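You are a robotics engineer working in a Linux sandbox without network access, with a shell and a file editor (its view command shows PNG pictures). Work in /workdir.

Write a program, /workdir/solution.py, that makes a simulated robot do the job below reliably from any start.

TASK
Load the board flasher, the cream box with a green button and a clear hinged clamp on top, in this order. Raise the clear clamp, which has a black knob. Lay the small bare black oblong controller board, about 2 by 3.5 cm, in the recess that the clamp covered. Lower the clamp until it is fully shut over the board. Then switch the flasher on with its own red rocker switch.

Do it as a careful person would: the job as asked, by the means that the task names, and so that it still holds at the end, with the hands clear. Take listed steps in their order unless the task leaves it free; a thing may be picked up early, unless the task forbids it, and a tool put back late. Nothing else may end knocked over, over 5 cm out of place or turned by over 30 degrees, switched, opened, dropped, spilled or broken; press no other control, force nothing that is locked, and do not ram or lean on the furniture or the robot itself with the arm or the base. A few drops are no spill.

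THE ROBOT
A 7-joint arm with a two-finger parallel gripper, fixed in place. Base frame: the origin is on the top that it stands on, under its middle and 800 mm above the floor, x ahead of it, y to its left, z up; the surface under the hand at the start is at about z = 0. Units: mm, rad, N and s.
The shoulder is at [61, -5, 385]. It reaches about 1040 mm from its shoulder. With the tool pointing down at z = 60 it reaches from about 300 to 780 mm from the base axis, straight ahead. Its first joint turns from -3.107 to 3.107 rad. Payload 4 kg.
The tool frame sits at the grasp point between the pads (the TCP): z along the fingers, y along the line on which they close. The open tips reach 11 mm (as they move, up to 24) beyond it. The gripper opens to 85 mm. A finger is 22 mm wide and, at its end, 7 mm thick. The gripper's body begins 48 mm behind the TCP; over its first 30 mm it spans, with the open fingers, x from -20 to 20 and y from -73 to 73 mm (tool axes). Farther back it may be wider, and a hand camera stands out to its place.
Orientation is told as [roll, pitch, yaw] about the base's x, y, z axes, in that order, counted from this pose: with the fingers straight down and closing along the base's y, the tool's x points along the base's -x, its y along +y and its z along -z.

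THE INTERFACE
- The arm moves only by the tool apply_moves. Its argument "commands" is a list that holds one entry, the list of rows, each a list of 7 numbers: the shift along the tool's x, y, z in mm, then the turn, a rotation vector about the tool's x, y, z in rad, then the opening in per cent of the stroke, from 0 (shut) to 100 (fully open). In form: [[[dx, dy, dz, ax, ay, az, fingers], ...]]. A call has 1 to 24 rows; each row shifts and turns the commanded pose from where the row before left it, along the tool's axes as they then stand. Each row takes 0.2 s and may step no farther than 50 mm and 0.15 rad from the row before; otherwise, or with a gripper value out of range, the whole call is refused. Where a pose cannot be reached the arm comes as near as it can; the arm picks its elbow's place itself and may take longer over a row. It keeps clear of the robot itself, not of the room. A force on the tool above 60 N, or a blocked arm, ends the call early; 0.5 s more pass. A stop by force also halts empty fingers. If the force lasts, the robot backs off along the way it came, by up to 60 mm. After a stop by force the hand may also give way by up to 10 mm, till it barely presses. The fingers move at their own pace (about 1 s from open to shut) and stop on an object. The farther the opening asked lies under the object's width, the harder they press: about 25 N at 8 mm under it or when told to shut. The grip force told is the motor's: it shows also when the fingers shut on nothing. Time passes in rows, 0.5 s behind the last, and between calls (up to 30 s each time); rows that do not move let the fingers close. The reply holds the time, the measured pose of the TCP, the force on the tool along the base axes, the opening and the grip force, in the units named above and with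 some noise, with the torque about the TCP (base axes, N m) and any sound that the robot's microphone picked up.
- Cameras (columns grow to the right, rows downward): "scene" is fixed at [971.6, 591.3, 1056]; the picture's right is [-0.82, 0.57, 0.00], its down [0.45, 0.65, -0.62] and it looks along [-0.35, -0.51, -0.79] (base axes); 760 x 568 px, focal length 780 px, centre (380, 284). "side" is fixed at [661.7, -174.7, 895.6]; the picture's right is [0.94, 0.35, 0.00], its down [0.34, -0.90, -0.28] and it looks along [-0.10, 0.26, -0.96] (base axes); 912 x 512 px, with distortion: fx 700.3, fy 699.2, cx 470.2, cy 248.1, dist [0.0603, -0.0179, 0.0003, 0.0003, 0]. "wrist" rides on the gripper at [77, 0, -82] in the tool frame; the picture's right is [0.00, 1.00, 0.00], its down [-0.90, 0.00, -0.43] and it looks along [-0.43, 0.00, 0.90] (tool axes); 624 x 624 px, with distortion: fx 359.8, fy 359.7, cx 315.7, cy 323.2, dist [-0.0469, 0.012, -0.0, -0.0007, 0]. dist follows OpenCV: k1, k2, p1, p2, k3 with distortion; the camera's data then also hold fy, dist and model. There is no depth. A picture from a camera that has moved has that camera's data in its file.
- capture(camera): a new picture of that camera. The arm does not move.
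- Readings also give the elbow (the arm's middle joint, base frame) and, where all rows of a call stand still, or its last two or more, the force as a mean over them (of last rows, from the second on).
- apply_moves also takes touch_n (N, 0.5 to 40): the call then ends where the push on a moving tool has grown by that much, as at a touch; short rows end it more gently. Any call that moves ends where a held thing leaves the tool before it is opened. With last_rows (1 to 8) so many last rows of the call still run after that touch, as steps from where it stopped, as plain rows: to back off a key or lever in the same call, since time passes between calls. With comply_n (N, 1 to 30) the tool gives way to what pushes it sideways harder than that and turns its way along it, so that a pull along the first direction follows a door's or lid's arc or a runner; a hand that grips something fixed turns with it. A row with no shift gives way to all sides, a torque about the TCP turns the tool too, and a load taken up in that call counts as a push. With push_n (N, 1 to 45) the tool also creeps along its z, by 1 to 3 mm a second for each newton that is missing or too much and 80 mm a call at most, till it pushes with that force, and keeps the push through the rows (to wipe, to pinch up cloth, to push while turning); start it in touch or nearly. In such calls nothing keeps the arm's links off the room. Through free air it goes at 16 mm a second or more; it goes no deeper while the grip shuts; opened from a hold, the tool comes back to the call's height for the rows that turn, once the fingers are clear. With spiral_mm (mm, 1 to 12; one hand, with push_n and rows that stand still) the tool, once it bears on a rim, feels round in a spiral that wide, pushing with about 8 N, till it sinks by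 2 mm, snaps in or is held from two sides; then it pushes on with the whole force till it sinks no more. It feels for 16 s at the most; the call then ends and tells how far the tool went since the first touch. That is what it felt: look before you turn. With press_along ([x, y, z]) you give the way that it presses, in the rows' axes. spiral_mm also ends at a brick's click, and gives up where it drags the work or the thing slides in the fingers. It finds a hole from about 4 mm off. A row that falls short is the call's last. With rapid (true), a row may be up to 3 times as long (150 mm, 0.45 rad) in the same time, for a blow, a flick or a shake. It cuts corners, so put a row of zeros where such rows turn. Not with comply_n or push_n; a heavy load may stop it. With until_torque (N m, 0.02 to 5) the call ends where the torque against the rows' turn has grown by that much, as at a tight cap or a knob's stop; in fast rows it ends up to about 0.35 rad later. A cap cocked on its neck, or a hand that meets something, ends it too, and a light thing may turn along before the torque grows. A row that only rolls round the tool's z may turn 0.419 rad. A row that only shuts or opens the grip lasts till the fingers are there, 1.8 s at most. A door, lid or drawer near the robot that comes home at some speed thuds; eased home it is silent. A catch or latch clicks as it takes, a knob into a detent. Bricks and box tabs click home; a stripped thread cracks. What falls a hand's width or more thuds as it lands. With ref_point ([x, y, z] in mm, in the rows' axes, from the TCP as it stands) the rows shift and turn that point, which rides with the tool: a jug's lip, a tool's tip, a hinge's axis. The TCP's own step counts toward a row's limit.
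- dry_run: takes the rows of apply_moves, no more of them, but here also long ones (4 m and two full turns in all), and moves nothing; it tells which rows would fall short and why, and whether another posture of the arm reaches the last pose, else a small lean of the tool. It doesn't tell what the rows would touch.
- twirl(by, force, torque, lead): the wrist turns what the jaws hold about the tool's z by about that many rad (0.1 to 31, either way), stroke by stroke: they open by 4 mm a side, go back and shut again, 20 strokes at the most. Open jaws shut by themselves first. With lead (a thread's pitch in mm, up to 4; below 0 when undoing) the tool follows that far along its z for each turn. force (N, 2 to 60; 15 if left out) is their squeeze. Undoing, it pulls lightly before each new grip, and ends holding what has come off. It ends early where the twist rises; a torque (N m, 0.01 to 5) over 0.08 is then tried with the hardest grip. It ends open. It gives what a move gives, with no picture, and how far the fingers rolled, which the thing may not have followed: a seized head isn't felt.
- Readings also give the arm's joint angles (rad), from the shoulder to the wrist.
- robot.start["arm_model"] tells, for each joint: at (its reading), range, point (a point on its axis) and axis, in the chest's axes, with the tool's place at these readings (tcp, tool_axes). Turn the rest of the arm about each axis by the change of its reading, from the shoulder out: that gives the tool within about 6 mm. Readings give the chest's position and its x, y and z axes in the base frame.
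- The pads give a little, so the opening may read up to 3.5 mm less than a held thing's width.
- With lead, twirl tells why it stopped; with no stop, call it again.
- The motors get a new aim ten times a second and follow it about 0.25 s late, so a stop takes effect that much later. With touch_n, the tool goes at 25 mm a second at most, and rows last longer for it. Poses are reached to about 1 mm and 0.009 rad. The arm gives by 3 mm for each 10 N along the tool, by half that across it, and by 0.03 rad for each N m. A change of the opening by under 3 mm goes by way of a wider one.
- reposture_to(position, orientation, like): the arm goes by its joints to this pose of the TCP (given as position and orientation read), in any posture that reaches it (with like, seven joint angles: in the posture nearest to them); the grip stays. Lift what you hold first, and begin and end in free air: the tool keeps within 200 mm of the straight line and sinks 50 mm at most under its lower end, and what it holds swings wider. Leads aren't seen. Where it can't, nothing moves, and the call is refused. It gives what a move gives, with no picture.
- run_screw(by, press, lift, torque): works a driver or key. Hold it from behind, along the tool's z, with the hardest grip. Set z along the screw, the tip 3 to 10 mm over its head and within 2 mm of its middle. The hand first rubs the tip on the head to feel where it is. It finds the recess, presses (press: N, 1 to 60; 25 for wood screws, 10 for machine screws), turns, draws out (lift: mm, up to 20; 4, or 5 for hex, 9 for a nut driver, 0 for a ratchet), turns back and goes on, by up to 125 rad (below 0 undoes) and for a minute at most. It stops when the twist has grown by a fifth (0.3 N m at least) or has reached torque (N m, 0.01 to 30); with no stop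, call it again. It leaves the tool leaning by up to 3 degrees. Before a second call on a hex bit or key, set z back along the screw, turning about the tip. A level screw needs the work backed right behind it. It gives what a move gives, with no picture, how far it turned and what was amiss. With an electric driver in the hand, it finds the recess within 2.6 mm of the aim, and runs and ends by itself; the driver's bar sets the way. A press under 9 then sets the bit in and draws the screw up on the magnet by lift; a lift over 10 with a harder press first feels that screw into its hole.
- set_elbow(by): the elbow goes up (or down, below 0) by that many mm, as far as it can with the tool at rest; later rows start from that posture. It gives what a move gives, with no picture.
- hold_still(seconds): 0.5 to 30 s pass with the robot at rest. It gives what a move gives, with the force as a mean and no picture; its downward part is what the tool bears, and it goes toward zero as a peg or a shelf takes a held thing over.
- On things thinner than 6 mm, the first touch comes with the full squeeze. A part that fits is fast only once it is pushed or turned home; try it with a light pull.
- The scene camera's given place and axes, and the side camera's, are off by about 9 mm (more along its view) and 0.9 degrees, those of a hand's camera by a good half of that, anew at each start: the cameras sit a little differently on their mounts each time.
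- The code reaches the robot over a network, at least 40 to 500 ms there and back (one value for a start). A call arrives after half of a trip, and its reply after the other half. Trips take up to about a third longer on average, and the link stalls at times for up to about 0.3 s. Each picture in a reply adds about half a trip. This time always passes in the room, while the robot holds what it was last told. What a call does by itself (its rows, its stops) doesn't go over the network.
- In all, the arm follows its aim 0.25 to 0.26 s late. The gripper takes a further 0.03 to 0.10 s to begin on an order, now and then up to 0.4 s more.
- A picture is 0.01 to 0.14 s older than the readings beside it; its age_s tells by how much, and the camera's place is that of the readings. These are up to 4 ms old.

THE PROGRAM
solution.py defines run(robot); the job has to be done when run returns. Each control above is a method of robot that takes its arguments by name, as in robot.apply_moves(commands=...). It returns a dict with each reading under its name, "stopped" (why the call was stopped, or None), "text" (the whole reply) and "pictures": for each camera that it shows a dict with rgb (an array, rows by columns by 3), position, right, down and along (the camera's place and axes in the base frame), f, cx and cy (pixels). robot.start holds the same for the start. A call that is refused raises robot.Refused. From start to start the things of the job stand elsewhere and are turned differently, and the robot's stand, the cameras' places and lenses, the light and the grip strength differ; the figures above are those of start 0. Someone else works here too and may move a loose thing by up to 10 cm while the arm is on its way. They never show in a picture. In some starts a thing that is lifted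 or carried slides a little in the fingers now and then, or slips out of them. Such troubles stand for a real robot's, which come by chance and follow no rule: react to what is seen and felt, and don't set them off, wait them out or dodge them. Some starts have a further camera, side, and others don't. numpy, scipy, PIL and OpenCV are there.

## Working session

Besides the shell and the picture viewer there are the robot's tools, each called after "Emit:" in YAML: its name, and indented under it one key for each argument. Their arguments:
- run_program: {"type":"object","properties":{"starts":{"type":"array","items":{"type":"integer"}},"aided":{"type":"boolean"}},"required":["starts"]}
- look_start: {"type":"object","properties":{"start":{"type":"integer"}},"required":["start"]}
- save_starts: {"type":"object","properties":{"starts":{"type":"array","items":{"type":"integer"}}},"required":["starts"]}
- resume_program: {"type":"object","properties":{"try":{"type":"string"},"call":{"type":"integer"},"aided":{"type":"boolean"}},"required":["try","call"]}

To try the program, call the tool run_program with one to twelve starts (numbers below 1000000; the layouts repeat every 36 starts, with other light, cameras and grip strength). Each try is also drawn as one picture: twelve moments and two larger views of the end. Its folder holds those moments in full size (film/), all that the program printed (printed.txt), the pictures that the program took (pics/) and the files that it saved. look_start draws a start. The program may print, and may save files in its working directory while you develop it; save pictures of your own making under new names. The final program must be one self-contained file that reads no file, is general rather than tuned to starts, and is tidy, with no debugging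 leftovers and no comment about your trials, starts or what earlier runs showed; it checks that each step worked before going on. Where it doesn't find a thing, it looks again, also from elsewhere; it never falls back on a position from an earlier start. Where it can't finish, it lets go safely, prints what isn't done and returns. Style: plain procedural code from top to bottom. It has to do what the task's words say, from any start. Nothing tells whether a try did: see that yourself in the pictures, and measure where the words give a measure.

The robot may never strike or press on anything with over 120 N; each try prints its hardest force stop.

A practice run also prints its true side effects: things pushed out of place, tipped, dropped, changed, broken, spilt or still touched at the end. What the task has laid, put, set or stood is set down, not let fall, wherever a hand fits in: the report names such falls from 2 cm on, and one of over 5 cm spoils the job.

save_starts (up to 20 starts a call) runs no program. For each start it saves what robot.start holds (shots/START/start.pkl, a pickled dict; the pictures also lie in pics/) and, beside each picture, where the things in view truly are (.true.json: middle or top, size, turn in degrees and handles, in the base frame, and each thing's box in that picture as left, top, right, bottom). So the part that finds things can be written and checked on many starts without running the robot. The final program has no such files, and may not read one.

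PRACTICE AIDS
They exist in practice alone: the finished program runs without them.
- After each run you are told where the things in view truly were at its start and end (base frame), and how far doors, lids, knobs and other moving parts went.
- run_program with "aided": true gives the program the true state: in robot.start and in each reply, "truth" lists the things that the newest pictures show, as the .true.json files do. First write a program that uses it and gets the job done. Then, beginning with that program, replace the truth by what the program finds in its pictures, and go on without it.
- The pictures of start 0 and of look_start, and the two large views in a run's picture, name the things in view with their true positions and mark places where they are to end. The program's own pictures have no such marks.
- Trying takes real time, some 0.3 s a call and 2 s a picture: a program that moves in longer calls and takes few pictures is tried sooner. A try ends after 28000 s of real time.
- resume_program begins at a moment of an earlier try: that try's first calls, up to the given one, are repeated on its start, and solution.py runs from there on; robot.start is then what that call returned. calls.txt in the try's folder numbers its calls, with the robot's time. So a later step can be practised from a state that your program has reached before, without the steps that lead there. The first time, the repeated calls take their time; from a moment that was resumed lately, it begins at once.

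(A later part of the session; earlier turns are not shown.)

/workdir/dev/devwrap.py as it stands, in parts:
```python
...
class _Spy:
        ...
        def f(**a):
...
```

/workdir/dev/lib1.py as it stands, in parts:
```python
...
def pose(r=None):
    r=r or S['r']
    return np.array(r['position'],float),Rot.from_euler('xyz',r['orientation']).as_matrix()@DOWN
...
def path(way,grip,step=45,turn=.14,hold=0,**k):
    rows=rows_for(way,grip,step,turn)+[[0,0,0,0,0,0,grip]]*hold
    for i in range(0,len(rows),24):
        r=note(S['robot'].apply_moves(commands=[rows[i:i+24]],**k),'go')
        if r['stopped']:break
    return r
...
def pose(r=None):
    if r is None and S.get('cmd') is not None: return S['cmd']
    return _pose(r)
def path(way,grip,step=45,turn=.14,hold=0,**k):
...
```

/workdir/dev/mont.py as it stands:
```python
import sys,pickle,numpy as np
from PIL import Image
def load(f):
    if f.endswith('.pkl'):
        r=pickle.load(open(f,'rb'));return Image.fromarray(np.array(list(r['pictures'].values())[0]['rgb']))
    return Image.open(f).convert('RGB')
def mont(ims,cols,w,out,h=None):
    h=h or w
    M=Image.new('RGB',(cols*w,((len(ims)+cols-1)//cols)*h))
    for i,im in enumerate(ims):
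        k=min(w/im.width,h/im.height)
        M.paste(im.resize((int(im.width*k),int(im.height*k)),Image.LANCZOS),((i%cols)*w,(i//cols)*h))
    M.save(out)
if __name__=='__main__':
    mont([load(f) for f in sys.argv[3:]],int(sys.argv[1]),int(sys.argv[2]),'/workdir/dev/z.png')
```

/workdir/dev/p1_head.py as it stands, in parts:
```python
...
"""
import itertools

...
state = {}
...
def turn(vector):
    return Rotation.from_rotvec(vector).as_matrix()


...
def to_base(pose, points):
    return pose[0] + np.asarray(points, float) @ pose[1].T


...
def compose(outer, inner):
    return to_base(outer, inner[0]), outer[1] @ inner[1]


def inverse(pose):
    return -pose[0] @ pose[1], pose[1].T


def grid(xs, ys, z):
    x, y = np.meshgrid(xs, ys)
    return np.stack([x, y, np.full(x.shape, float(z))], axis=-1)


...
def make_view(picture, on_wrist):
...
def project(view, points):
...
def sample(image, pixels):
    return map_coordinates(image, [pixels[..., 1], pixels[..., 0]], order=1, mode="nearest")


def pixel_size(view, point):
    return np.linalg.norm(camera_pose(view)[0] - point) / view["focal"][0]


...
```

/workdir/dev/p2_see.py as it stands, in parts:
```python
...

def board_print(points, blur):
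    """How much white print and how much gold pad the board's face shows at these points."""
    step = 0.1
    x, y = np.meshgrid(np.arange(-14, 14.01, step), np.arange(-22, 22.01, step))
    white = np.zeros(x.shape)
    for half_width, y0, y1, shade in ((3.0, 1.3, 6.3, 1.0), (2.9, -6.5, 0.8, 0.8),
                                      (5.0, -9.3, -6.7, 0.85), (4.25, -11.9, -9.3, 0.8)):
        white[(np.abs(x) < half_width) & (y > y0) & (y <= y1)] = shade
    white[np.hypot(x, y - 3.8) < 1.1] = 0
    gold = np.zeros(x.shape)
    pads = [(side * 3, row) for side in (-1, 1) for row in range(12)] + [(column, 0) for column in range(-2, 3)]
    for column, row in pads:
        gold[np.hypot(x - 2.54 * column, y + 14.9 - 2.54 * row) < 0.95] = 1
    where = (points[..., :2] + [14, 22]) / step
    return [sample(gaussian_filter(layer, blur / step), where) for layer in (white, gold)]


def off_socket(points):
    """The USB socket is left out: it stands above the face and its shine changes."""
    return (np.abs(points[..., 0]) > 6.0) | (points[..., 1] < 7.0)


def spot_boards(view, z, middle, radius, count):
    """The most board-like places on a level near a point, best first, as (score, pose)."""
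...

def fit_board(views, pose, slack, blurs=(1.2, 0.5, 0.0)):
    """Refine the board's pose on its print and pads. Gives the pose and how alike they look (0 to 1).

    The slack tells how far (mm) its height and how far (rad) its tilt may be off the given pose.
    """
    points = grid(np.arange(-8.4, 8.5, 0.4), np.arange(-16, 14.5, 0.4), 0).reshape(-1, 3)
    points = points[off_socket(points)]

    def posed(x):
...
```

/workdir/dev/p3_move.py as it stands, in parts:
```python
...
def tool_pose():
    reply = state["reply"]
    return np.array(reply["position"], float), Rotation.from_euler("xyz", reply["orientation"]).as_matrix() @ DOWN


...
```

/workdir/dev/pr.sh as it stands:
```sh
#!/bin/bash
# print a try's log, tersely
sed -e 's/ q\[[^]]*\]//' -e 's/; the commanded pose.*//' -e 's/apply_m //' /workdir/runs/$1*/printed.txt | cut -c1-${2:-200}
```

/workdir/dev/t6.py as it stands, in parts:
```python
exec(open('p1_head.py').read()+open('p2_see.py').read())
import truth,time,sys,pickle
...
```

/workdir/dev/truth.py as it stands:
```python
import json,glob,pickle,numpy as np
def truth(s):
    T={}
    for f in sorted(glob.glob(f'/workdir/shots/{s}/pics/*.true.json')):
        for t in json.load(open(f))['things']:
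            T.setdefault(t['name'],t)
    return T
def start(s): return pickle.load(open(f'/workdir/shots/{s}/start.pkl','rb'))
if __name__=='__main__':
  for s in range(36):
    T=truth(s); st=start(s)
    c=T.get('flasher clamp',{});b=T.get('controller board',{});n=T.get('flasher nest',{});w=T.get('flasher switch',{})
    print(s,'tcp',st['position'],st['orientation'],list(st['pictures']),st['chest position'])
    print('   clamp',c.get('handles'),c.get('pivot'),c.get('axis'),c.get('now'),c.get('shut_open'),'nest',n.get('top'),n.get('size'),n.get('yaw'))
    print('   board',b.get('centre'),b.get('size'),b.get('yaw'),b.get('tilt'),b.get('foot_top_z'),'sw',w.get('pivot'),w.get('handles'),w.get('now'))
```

View /workdir/dev/z.png

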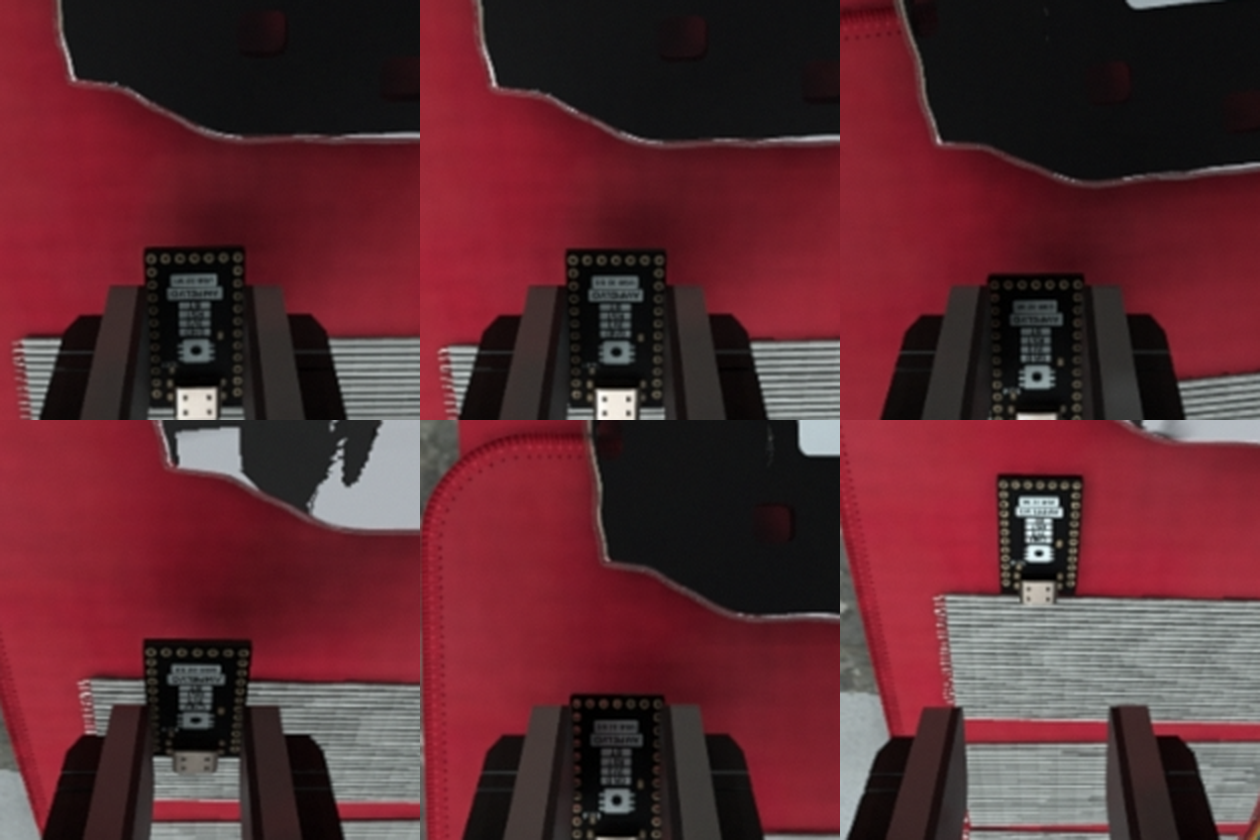

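View /workdir/dev/z2.png

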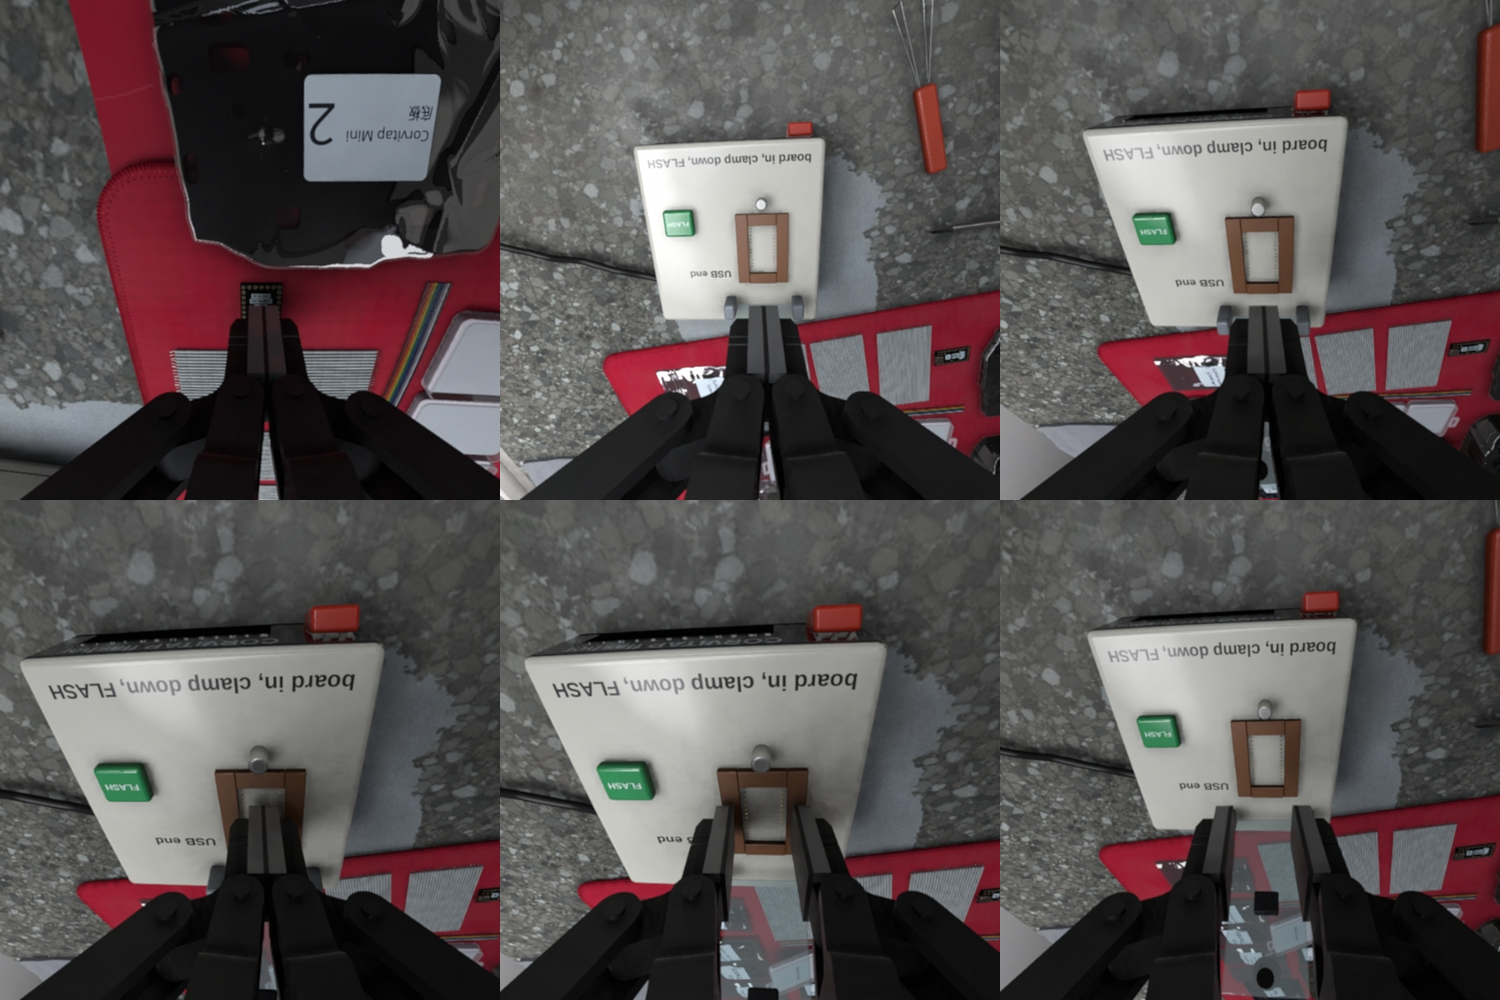

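```bash
cd /workdir; python3 - <<'E'
from PIL import Image
import sys,pickle,numpy as np
sys.path.insert(0,'dev')
from mont import mont
import truth
ims=[Image.fromarray(np.array(truth.start(s)['pictures']['scene']['rgb'])) for s in (1,3,4,5,16,17,25,30,32)]
mont(ims,3,600,'dev/z.png',450)
print(truth.start(0)['arm_model'])
for s in range(36):
    T=truth.truth(s);n=T['flasher nest'];b=T['controller board']
    a=np.radians(n['yaw']);R=np.array([[np.cos(a),-np.sin(a)],[np.sin(a),np.cos(a)]])
    print(s,'nest',n['top'][:2],n['yaw'],'board',b['centre'],b['yaw'],b['tilt'],'rel',np.round((np.array(b['centre'][:2])-n['top'][:2])@R), 'tall',[(k,t['foot_top_z'][1]) for k,t in T.items() if 'foot_top_z' in t and t['foot_top_z'][1]>60])
E
```

```text
{'at': [0.15638, 0.58381, 0.75869, 1.54723, -0.42272, 1.17949, -2.45865], 'range': [[-3.05433, 3.05433], [-2.19911, 2.19911], [-3.05433, 3.05433], [0.03491, 2.53073], [-3.05433, 3.05433], [-2.04204, 2.04204], [-3.05433, 3.05433]], 'point': [[60.0, 0.0, -128.3], [60.8, -5.3, 0.0], [176.4, 6.5, 175.6], [293.8, 29.7, 348.7], [446.4, -86.7, 267.0], [522.5, -148.4, 226.7], [522.8, -148.3, 59.3]], 'axis': [[0.0, 0.0, 1.0], [-0.1558, 0.9878, 0.0], [-0.5445, -0.0859, -0.8343], [0.454, 0.8063, -0.3792], [-0.7179, 0.5831, 0.3803], [0.6305, 0.7762, 0.0002], [-0.001, 0.0006, 1.0]], 'slides': [False, False, False, False, False, False, False], 'tcp': [523.0, -148.4, -82.8], 'tool_axes': [[-1.0, -0.0008, -0.001], [-0.0008, 1.0, -0.0006], [0.001, -0.0006, -1.0]]}
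0 nest [821.0, 40.0] -43.0 board [524.0, 29.0, 9.0] 39.0 0 rel [-210. -211.] tall []
1 nest [871.0, -11.0] -30.0 board [538.0, -70.0, 7.0] -45.0 0 rel [-259. -218.] tall []
2 nest [803.0, -40.0] -75.0 board [538.0, -15.0, 9.0] 124.0 0 rel [ -93. -249.] tall []
3 nest [794.0, -4.0] 76.0 board [480.0, 55.0, 9.0] -45.0 0 rel [-19. 319.] tall []
4 nest [687.0, 180.0] 52.0 board [361.0, 106.0, 7.0] -45.0 0 rel [-259.  211.] tall []
5 nest [846.0, 85.0] -60.0 board [535.0, -63.0, 7.0] 23.0 0 rel [ -27. -343.] tall []
6 nest [844.0, -44.0] -128.0 board [581.0, -35.0, 7.0] 129.0 0 rel [ 155. -213.] tall []
7 nest [797.0, -12.0] 37.0 board [507.0, -33.0, 8.0] 145.0 3 rel [-244.  158.] tall []
8 nest [842.0, 86.0] -31.0 board [547.0, -71.0, 7.0] 128.0 0 rel [-172. -287.] tall []
9 nest [800.0, 25.0] -57.0 board [515.0, 33.0, 9.0] 143.0 0 rel [-162. -235.] tall []
10 nest [822.0, -25.0] 25.0 board [467.0, 0.0, 7.0] -45.0 0 rel [-311.  173.] tall []
11 nest [787.0, 0.0] -54.0 board [439.0, 34.0, 8.0] -55.0 3 rel [-232. -262.] tall []
12 nest [745.0, 3.0] 48.0 board [502.0, -35.0, 7.0] -45.0 0 rel [-191.  155.] tall []
13 nest [746.0, 50.0] -1.0 board [471.0, 60.0, 9.0] 12.0 0 rel [-275.    5.] tall []
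14 nest [760.0, -11.0] 53.0 board [487.0, -10.0, 7.0] -146.0 0 rel [-163.  219.] tall []
15 nest [816.0, -39.0] -68.0 board [507.0, -38.0, 7.0] -146.0 0 rel [-117. -286.] tall []
16 nest [413.0, 609.0] -172.0 board [157.0, 370.0, 9.0] -159.0 0 rel [287. 201.] tall []
17 nest [803.0, 117.0] 70.0 board [454.0, 21.0, 8.0] 118.0 3 rel [-210.  295.] tall []
18 nest [772.0, 102.0] 46.0 board [468.0, 60.0, 9.0] 72.0 0 rel [-241.  190.] tall []
19 nest [824.0, 14.0] -20.0 board [543.0, 0.0, 8.0] -30.0 5 rel [-259. -109.] tall []
20 nest [834.0, -68.0] 43.0 board [502.0, -24.0, 7.0] 35.0 0 rel [-213.  259.] tall []
21 nest [719.0, 7.0] 1.0 board [499.0, -21.0, 7.0] -138.0 0 rel [-220.  -24.] tall []
22 nest [756.0, 6.0] -40.0 board [467.0, 0.0, 7.0] -45.0 0 rel [-218. -190.] tall []
23 nest [798.0, -40.0] 32.0 board [497.0, 18.0, 9.0] 20.0 0 rel [-225.  209.] tall []
24 nest [725.0, -41.0] 35.0 board [502.0, -35.0, 7.0] -45.0 0 rel [-179.  133.] tall []
25 nest [895.0, -28.0] 38.0 board [538.0, -70.0, 7.0] -45.0 0 rel [-307.  187.] tall []
26 nest [802.0, -3.0] -90.0 board [502.0, -35.0, 7.0] -45.0 0 rel [  32. -300.] tall []
27 nest [825.0, -3.0] -52.0 board [502.0, -35.0, 7.0] -45.0 0 rel [-174. -274.] tall []
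28 nest [773.0, -73.0] 28.0 board [538.0, -23.0, 9.0] -83.0 0 rel [-184.  154.] tall []
29 nest [839.0, -24.0] 41.0 board [513.0, 17.0, 9.0] 32.0 0 rel [-219.  245.] tall []
30 nest [884.0, 50.0] -134.0 board [595.0, -87.0, 8.0] -42.0 6 rel [ 299. -113.] tall []
31 nest [838.0, -72.0] 44.0 board [531.0, -63.0, 7.0] -123.0 0 rel [-215.  220.] tall []
32 nest [635.0, -279.0] 56.0 board [580.0, 54.0, 9.0] -85.0 0 rel [245. 232.] tall []
33 nest [778.0, -23.0] -24.0 board [470.0, 0.0, 7.0] -142.0 0 rel [-291. -104.] tall []
34 nest [770.0, -38.0] 2.0 board [543.0, -75.0, 7.0] 27.0 0 rel [-228.  -29.] tall []
35 nest [814.0, 77.0] 17.0 board [475.0, 64.0, 9.0] 96.0 0 rel [-328.   87.] tall []
```

View /workdir/dev/z.png

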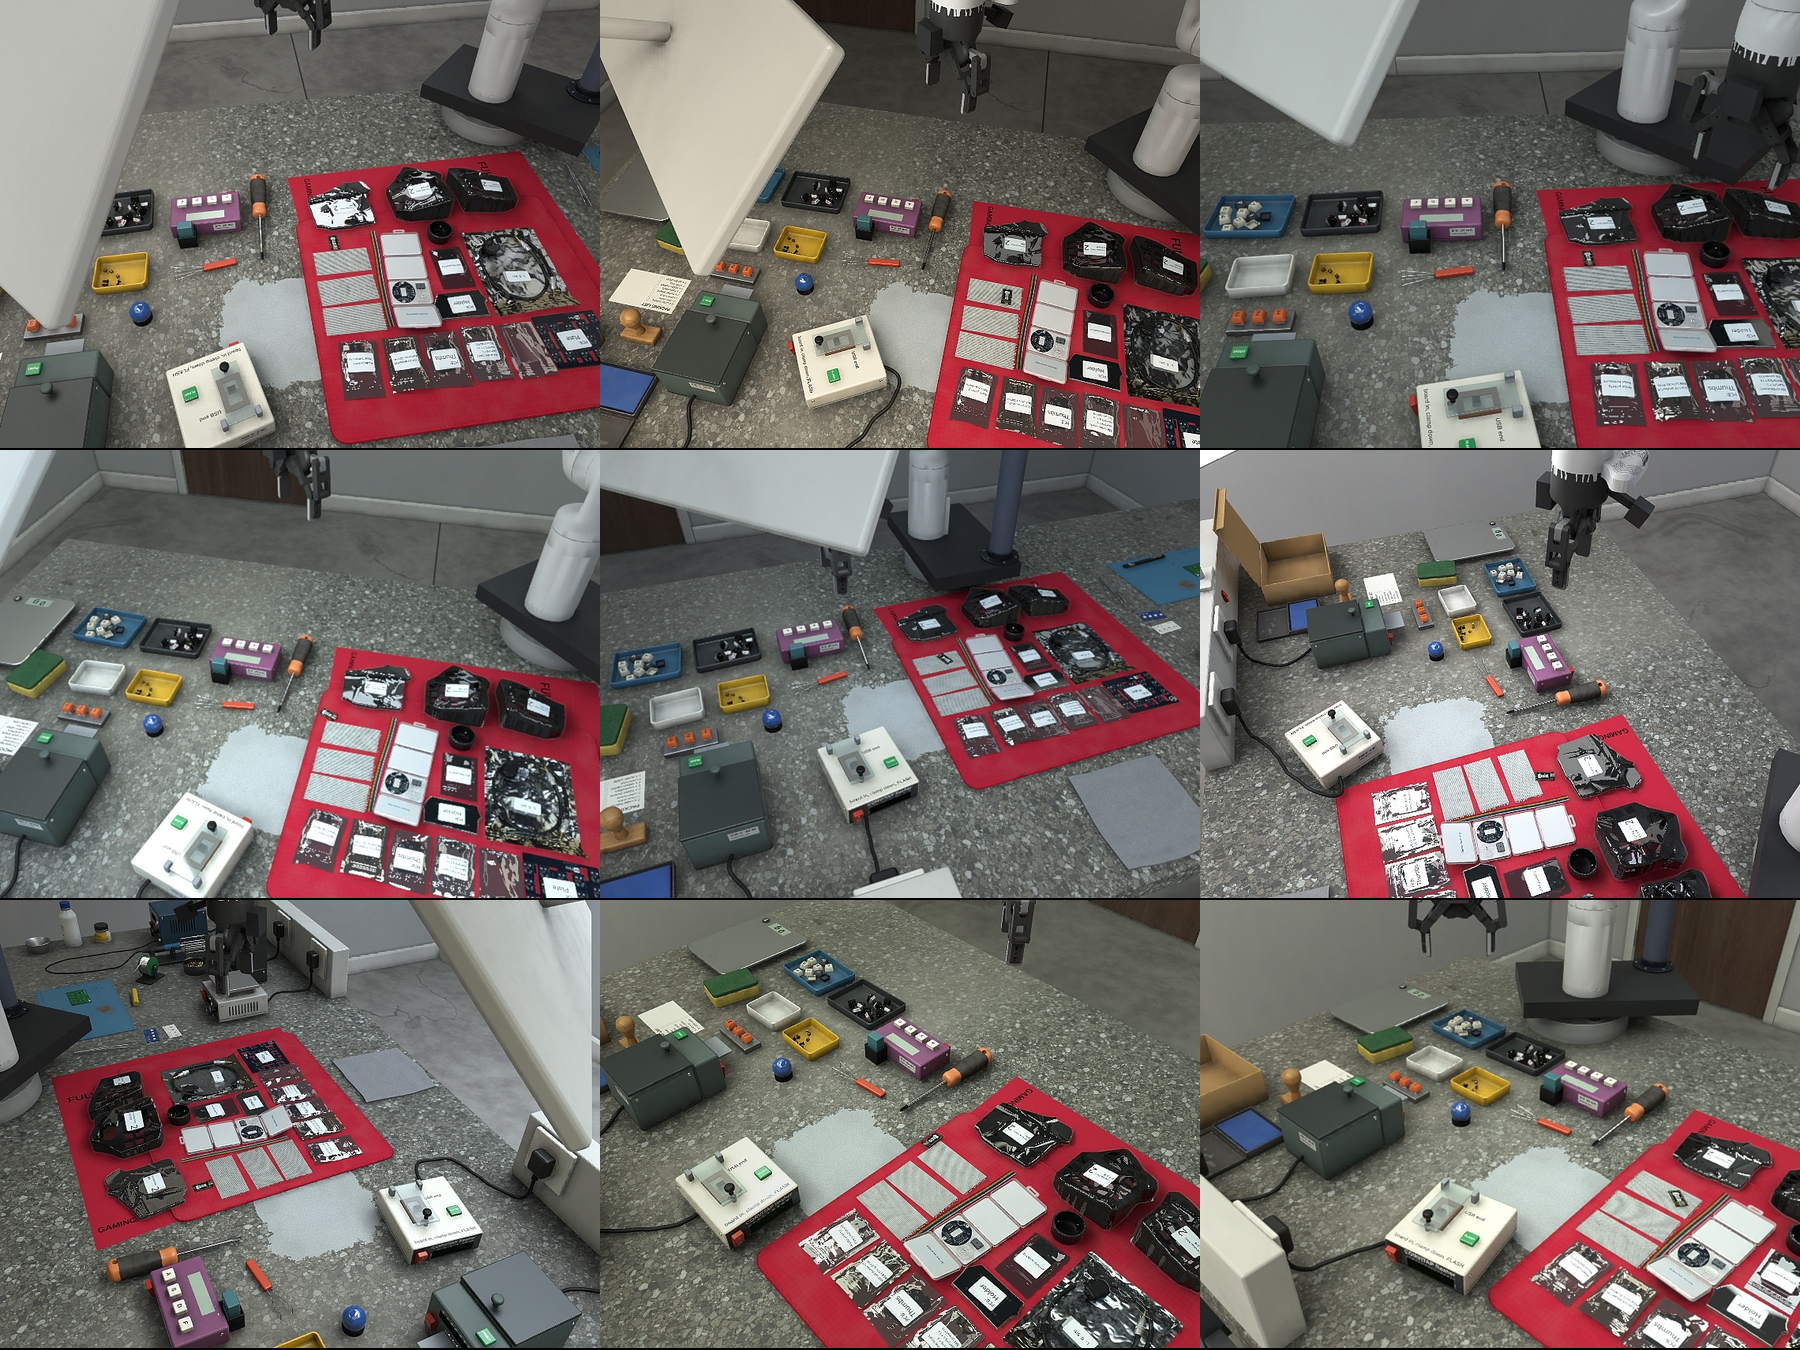

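```bash
cd /workdir/dev; python3 - <<'E'
s=open('p2_see.py').read()
i=s.index('def board_print');j=s.index('def off_socket')
s=s[:i]+'''@functools.cache
def board_layers(blur):
    """Maps of the white print and of the gold pads on the board's face, at ten cells a mm."""
    x, y = np.meshgrid(np.arange(-14, 14.01, 0.1), np.arange(-22, 22.01, 0.1))
    white = np.zeros(x.shape)
    for half_width, y0, y1, shade in ((3.0, 1.3, 6.3, 1.0), (2.9, -6.5, 0.8, 0.8),
                                      (5.0, -9.3, -6.7, 0.85), (4.25, -11.9, -9.3, 0.8)):
        white[(np.abs(x) < half_width) & (y > y0) & (y <= y1)] = shade
    white[np.hypot(x, y - 3.8) < 1.1] = 0
    gold = np.zeros(x.shape)
    pads = [(side * 3, row) for side in (-1, 1) for row in range(12)] + [(column, 0) for column in range(-2, 3)]
    for column, row in pads:
        gold[np.hypot(x - 2.54 * column, y + 14.9 - 2.54 * row) < 0.95] = 1
    return gaussian_filter(white, 10 * blur), gaussian_filter(gold, 10 * blur)


def board_print(points, blur):
    """How much white print and how much gold pad the board's face shows at these points."""
    return [sample(layer, 10 * (points[..., :2] + [14, 22])) for layer in board_layers(round(blur, 1))]


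'''+s[j:]
i=s.index('def fit_board')
s=s[:i]+'''def fit_board(views, pose, slack):
    """Refine the board's pose on its print and pads. Gives the pose and how alike they look (0 to 1).

    The slack tells how far (mm) its height and how far (rad) its tilt may be off the given pose.
    """
    def posed(x):
        return compose(pose, (x[:3], turn(x[3:])))

    def prepared(blur):
        spacing = max(0.4, blur)
        points = grid(np.arange(-8.4, 8.5, spacing), np.arange(-16, 14.5, spacing), 0).reshape(-1, 3)
        points = points[off_socket(points)]
        layers = []
        for view in views:
            size = pixel_size(view, pose[0])
            white, gold = board_print(points, np.hypot(blur, 0.75 * size))
            basis = np.linalg.qr(np.c_[white, gold, np.ones(len(points))])[0]
            layers.append((view, points, gaussian_filter(view["grey"], blur / size), basis))
        return layers

    def unexplained(x, layers):
        parts = []
        for view, points, image, basis in layers:
            seen = sample(image, project(view, to_base(posed(x), points)))
            seen = (seen - seen.mean() + 1e-3) / (seen.std() + 1e-3)
            parts.append(seen - basis @ (basis.T @ seen))
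        return np.concatenate(parts)

    def misses(x, layers):
        return np.r_[unexplained(x, layers), x[2] / slack[0], x[3:5] / slack[1]]

    def cost(x, layers):
        return np.sum(misses(x, layers) ** 2)

    def refined(x, layers):
        steps = np.diag([0.05, 0.05, 0.05, 0.003, 0.003, 0.003])
        for _ in range(8):
            now = misses(x, layers)
            slopes = np.array([misses(x + step, layers) - now for step in steps]).T
            change = steps @ np.linalg.lstsq(slopes, -now, rcond=None)[0]
            x = min((x + share * change for share in (0, 0.3, 1, 2)), key=lambda trial: cost(trial, layers))
        return x

    coarse, fine = prepared(0.7), prepared(0.0)
    guesses = [np.array([x, y, 0, 0, 0, yaw]) for x in np.arange(-2, 2.1) for y in np.arange(-4, 4.1)
               for yaw in (-0.06, 0, 0.06)]
    best = refined(refined(min(guesses, key=lambda x: cost(x, coarse)), coarse), fine)
    return posed(best), 1 - np.mean(unexplained(best, fine) ** 2)
'''
open('p2_see.py','w').write(s)
s=open('p1_head.py').read()
s=s.replace('import itertools','import functools\nimport itertools')
open('p1_head.py','w').write(s)
E
cat > lib2.py <<'E'
exec(open('/workdir/dev/p1_head.py').read()+open('/workdir/dev/p2_see.py').read()+open('/workdir/dev/p3_move.py').read())
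import json,glob,pickle,time,sys
from PIL import Image
np.set_printoptions(precision=2,suppress=True,linewidth=160)
def show(po): return f"{np.round(po[0],2)} rpy {np.round(Rotation.from_matrix(po[1]).as_euler('xyz',degrees=True),2)}"
def rdir(r): return glob.glob(f'/workdir/runs/{r}*')[0]
def PV(r,n,cam='wrist'):
    p=json.load(open(f'{rdir(r)}/pics/{n:03d}_{cam}.json'));p['rgb']=np.array(Image.open(f'{rdir(r)}/pics/{n:03d}_{cam}.png').convert('RGB'))
    return make_view(p,cam=='wrist')
def LOG(r):
    log,m=pickle.load(open(rdir(r)+'/log.pkl','rb'));state['mount']=m;return log
def TP(log,n):
    state['reply']=[l[3] for l in log if l[0]<=n and 'position' in l[3]][-1];return tool_pose()
E
cat > t7.py <<'E'
exec(open('lib2.py').read())
log=LOG('007')
def P(p,r): return np.array(p,float),Rotation.from_euler('xyz',r,degrees=True).as_matrix()
for n,e in ((49,P([-1.92,0,22.23],[-172.2,-.55,-89.57])),(62,P([-1.82,0,22.3],[-172.1,-.6,-90.4])),(104,P([-7.72,0,22.57],[-167.3,-.2,-90])),(125,P([7.97,0,22.58],[160.7,0,-90.1])),(137,P([-8.4,0,22.69],[-159.3,-.7,-90.3]))):
    v=PV('007',n);tp=TP(log,n)
    for sl in ((3,.3),(.3,.05),(.1,.1)):
        t=time.time();b,q=fit_board([v],compose(tp,e),sl);print(n,sl,show(compose(inverse(tp),b)),round(q,2),round(time.time()-t,2))
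for n in (12,22,32,42,54,67,77,87,97,109,118,130):
    v=PV('007',n);t=time.time();sc,b=spot_boards(v,7,np.array([505,-35,7]),45,1)[0];t1=time.time();b,q=fit_board([v],b,(3,.3));print(n,round(sc,2),show(b),round(q,2),round(t1-t,2),round(time.time()-t1,2))
E
python3 t7.py
```

```text
49 (3, 0.3) [-3.22 -0.36 22.78] rpy [-169.88    0.14  -91.52] 0.82 0.64
49 (0.3, 0.05) [-2.9  -0.37 22.35] rpy [-170.53    0.44  -91.38] 0.82 0.28
49 (0.1, 0.1) [-2.83 -0.37 22.22] rpy [-170.34    0.42  -91.51] 0.82 0.29
62 (3, 0.3) [ 3.3   0.84 24.06] rpy [-177.27   -0.34  -90.52] 0.81 0.3
62 (0.3, 0.05) [ 3.8   0.83 23.13] rpy [-178.67   -0.43  -90.69] 0.82 0.25
62 (0.1, 0.1) [ 3.81  0.83 23.1 ] rpy [-178.74   -0.45  -90.68] 0.82 0.29
104 (3, 0.3) [-10.03   1.93  27.4 ] rpy [158.4    7.08 -73.08] 0.2 0.44
104 (0.3, 0.05) [-8.06  2.66 22.51] rpy [-173.66   -3.63  -75.01] 0.15 0.31
104 (0.1, 0.1) [-7.51  3.05 22.59] rpy [167.63   3.26 -72.9 ] 0.18 0.31
125 (3, 0.3) [14.13  0.53 18.44] rpy [-177.29    0.58  -91.05] 0.56 0.45
125 (0.3, 0.05) [17.14  0.48 19.26] rpy [169.07   1.94 -91.09] 0.47 0.3
125 (0.1, 0.1) [18.79  0.51 18.56] rpy [179.48   1.24 -90.96] 0.56 0.3
137 (3, 0.3) [-14.74   0.43  22.49] rpy [-169.06  -26.29  -98.76] 0.07 0.3
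137 (0.3, 0.05) [-13.2   -0.41  20.85] rpy [-159.14   -0.49  -95.73] 0.06 0.29
137 (0.1, 0.1) [-13.26  -0.24  20.86] rpy [-160.     -6.06  -96.85] 0.06 0.29
12 0.91 [503.25 -35.85   8.25] rpy [  0.63   0.41 -44.99] 0.9 0.29 0.37
22 0.9 [506.87 -33.87   7.48] rpy [  1.37   1.47 -45.11] 0.9 0.26 0.29
32 0.91 [507.13 -34.92   7.54] rpy [  1.95   1.28 -45.34] 0.91 0.31 0.3
42 0.88 [509.23 -33.83   8.42] rpy [  4.54   1.61 -45.71] 0.93 0.27 0.29
54 0.86 [509.73 -34.91   8.41] rpy [  4.72   1.26 -45.7 ] 0.88 0.27 0.27
67 0.89 [509.9  -35.69   8.51] rpy [  3.57   0.77 -46.54] 0.93 0.21 0.21
77 0.86 [511.51 -35.47   6.95] rpy [  4.94   1.48 -46.92] 0.91 0.23 0.31
87 0.87 [510.65 -37.16   7.  ] rpy [  1.73   1.1  -47.08] 0.9 0.22 0.24
97 0.9 [512.32 -41.14   7.78] rpy [  1.24   0.97 -51.15] 0.91 0.25 0.29
109 0.89 [513.24 -42.47   7.2 ] rpy [  2.6    1.49 -50.53] 0.89 0.28 0.3
118 0.89 [520.42 -47.44   6.99] rpy [  1.75   0.59 -43.16] 0.91 0.28 0.3
130 0.87 [520.17 -48.89   7.48] rpy [  0.88   0.82 -44.67] 0.91 0.28 0.29
```

```bash
cd /workdir; ./dev/pr.sh 007 140 | grep -n -E '#(4[6-9]|50|5[89]|6[0-3]|10[0-5]) '; head -12 runs/007*/calls.txt;  sed -n 45,64p runs/007*/calls.txt; cat runs/007*/pics/049_wrist.json; echo; cat runs/007*/pics/062_wrist.json
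```

```text
61:   #46 t82.9 [509.6, -35.3, 29.3] [-0.003, 0.054, 0.761] F[-0.2, 0.5, -0.4] w26.1 0.0 stopped in row 8: the force on the tool changed by as 
63:   #47 t84.7 [509.6, -35.1, 29.6] [-0.003, 0.054, 0.761] F[-0.19, 0.18, 1.16] w17.9 20.3 
65:   #48 t86.1 [508.8, -35.1, 49.4] [-0.003, 0.054, 0.761] F[0.1, 0.4, 0.8] w17.9 19.9 
66:   #49 capture taken
68:   #50 t89.2 [508.9, -34.9, 30.7] [-0.003, 0.054, 0.761] F[-0.7, 0.3, 0.1] w17.9 20.1 
79:   #58 t102.3 [510.8, -34.8, 49.5] [0.004, -0.051, 0.762] F[-0.5, -0.3, 0.2] w8.8 38.5 
80:   #59 t103.9 [510.7, -34.9, 49.3] [0.004, -0.051, 0.762] F[-0.01, -0.23, -0.18] w25.7 0.0 
81:   #60 t105.1 [510.9, -34.6, 73.9] [0.004, -0.051, 0.762] F[-0.3, -0.3, 0.6] w25.7 0.1 
82:   #61 capture taken
84:   #62 t108.0 [512.5, -34.4, 49.2] [0.0, -0.099, 0.749] F[0.5, 0.1, 0.0] w25.7 0.1 
85:   #63 t109.2 [512.2, -33.5, 33.3] [0.0, -0.099, 0.749] F[-0.1, 0.1, -0.7] w25.7 0.1 
137:   #100 t170.3 [519.6, -47.2, 50.8] [0.0, -0.351, 0.81] F[-0.9, 0.3, 0.7] w17.9 37.8 
138:   #101 capture taken
140:   #102 t173.2 [519.7, -48.1, 32.7] [0.0, -0.351, 0.81] F[-0.5, 0.5, 0.6] w17.4 37.8 
141:   #103 t174.8 [519.6, -48.0, 32.6] [0.0, -0.351, 0.81] F[-0.05, -0.19, 0.25] w26.1 0.2 
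142:   #104 t176.2 [520.1, -47.8, 76.5] [0.0, -0.351, 0.81] F[0.0, 0.0, -0.6] w26.1 0.1 
143:   #105 capture taken
1 8.3 s apply_moves
2 10.1 s apply_moves
3 10.4 s capture
4 14.2 s apply_moves
5 14.5 s capture
6 18.3 s apply_moves
7 18.6 s capture
8 23.6 s apply_moves
9 23.9 s capture
10 26.1 s apply_moves
11 27.4 s apply_moves
12 29.8 s apply_moves
45 80.5 s apply_moves
46 82.9 s apply_moves
47 84.7 s apply_moves
48 86.1 s apply_moves
49 86.4 s capture
50 89.2 s apply_moves
51 90.8 s apply_moves
52 92.2 s apply_moves
53 92.5 s capture
54 95.4 s apply_moves
55 96.6 s apply_moves
56 98.9 s apply_moves
57 100.7 s apply_moves
58 102.3 s apply_moves
59 103.9 s apply_moves
60 105.1 s apply_moves
61 105.4 s capture
62 108.0 s apply_moves
63 109.2 s apply_moves
64 111.6 s apply_moves
{"position": [457.3, -85.9, 134.9], "right": [-0.7015, 0.7127, -0.0016], "down": [0.6565, 0.6471, 0.3876], "along": [0.2772, 0.2708, -0.9218], "f": 359.8, "cx": 315.7, "cy": 323.2, "fy": 359.7, "dist": [-0.0469, 0.012, -0.0, -0.0007, 0], "model": "radial", "age_s": 0.065}
{"position": [456.6, -85.6, 135.2], "right": [-0.6892, 0.7245, -0.0041], "down": [0.6686, 0.6383, 0.3814], "along": [0.2789, 0.2602, -0.9244], "f": 359.8, "cx": 315.7, "cy": 323.2, "fy": 359.7, "dist": [-0.0469, 0.012, -0.0, -0.0007, 0], "model": "radial", "age_s": 0.067}
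```

```bash
cd /workdir/dev; cat >> lib2.py <<'E'
def CAPS(r):
    """[(call number, view, tool pose)] of all captures"""
    log=LOG(r);fs=sorted(f for f in glob.glob(rdir(r)+'/pics/*.png') if '/000_' not in f)
    ns=[l[0] for l in log if l[1]=='capture'];assert len(ns)==len(fs),(len(ns),len(fs))
    return {n:(f,PV(r,int(f.split('/')[-1].split('_')[0]),f.split('_')[-1][:-4]),TP(log,n) if n>1 else None) for n,f in zip(ns,fs)}
E
cat > t7.py <<'E'
exec(open('lib2.py').read())
C={int(f.split('/')[-1][:3]):(v,tp) for f,v,tp in CAPS('007').values()}
def P(p,r): return np.array(p,float),Rotation.from_euler('xyz',r,degrees=True).as_matrix()
for n,e in ((49,P([-1.92,0,22.23],[-172.2,-.55,-89.57])),(62,P([-1.82,0,22.3],[-172.1,-.6,-90.4])),(104,P([-7.72,0,22.57],[-167.3,-.2,-90])),(125,P([7.97,0,22.58],[160.7,0,-90.1])),(137,P([-8.4,0,22.69],[-159.3,-.7,-90.3]))):
    v,tp=C[n]
    for sl in ((3,.3),(.3,.05),(.1,.1)):
        t=time.time();b,q=fit_board([v],compose(tp,e),sl);print(n,sl,show(compose(inverse(tp),b)),round(q,2),round(time.time()-t,2))
E
python3 t7.py
```

```text
49 (3, 0.3) [-2.19 -1.41 23.05] rpy [-170.      0.25  -90.39] 0.82 0.56
49 (0.3, 0.05) [-1.86 -1.41 22.65] rpy [-171.08    0.26  -90.44] 0.82 0.28
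49 (0.1, 0.1) [-1.7  -1.41 22.39] rpy [-170.93    0.41  -90.53] 0.82 0.28
62 (3, 0.3) [-2.33 -1.09 22.64] rpy [-170.55   -0.92  -89.99] 0.82 0.29
62 (0.3, 0.05) [-2.07 -1.1  22.28] rpy [-171.29   -0.41  -89.98] 0.82 0.28
62 (0.1, 0.1) [-2.08 -1.09 22.28] rpy [-171.16   -0.51  -90.03] 0.82 0.28
104 (3, 0.3) [-14.35  -1.3   30.47] rpy [-155.49   -2.25  -91.01] 0.62 0.28
104 (0.3, 0.05) [-8.41 -1.16 23.  ] rpy [-166.51   -0.05  -90.05] 0.65 0.28
104 (0.1, 0.1) [-8.05 -1.14 22.54] rpy [-166.94   -0.46  -90.2 ] 0.65 0.3
125 (3, 0.3) [ 8.44 -1.2  21.8 ] rpy [160.63   0.67 -88.57] 0.87 0.28
125 (0.3, 0.05) [ 8.29 -1.2  22.1 ] rpy [160.77   0.66 -88.58] 0.87 0.28
125 (0.1, 0.1) [ 8.08 -1.21 22.41] rpy [160.87   0.65 -88.57] 0.87 0.28
137 (3, 0.3) [-11.01  -1.27  25.71] rpy [-151.43   -1.08  -89.76] 0.6 0.28
137 (0.3, 0.05) [-8.95 -1.2  23.1 ] rpy [-156.99   -1.6   -90.11] 0.61 0.28
137 (0.1, 0.1) [-8.63 -1.19 22.7 ] rpy [-158.01   -1.07  -89.89] 0.62 0.28
```

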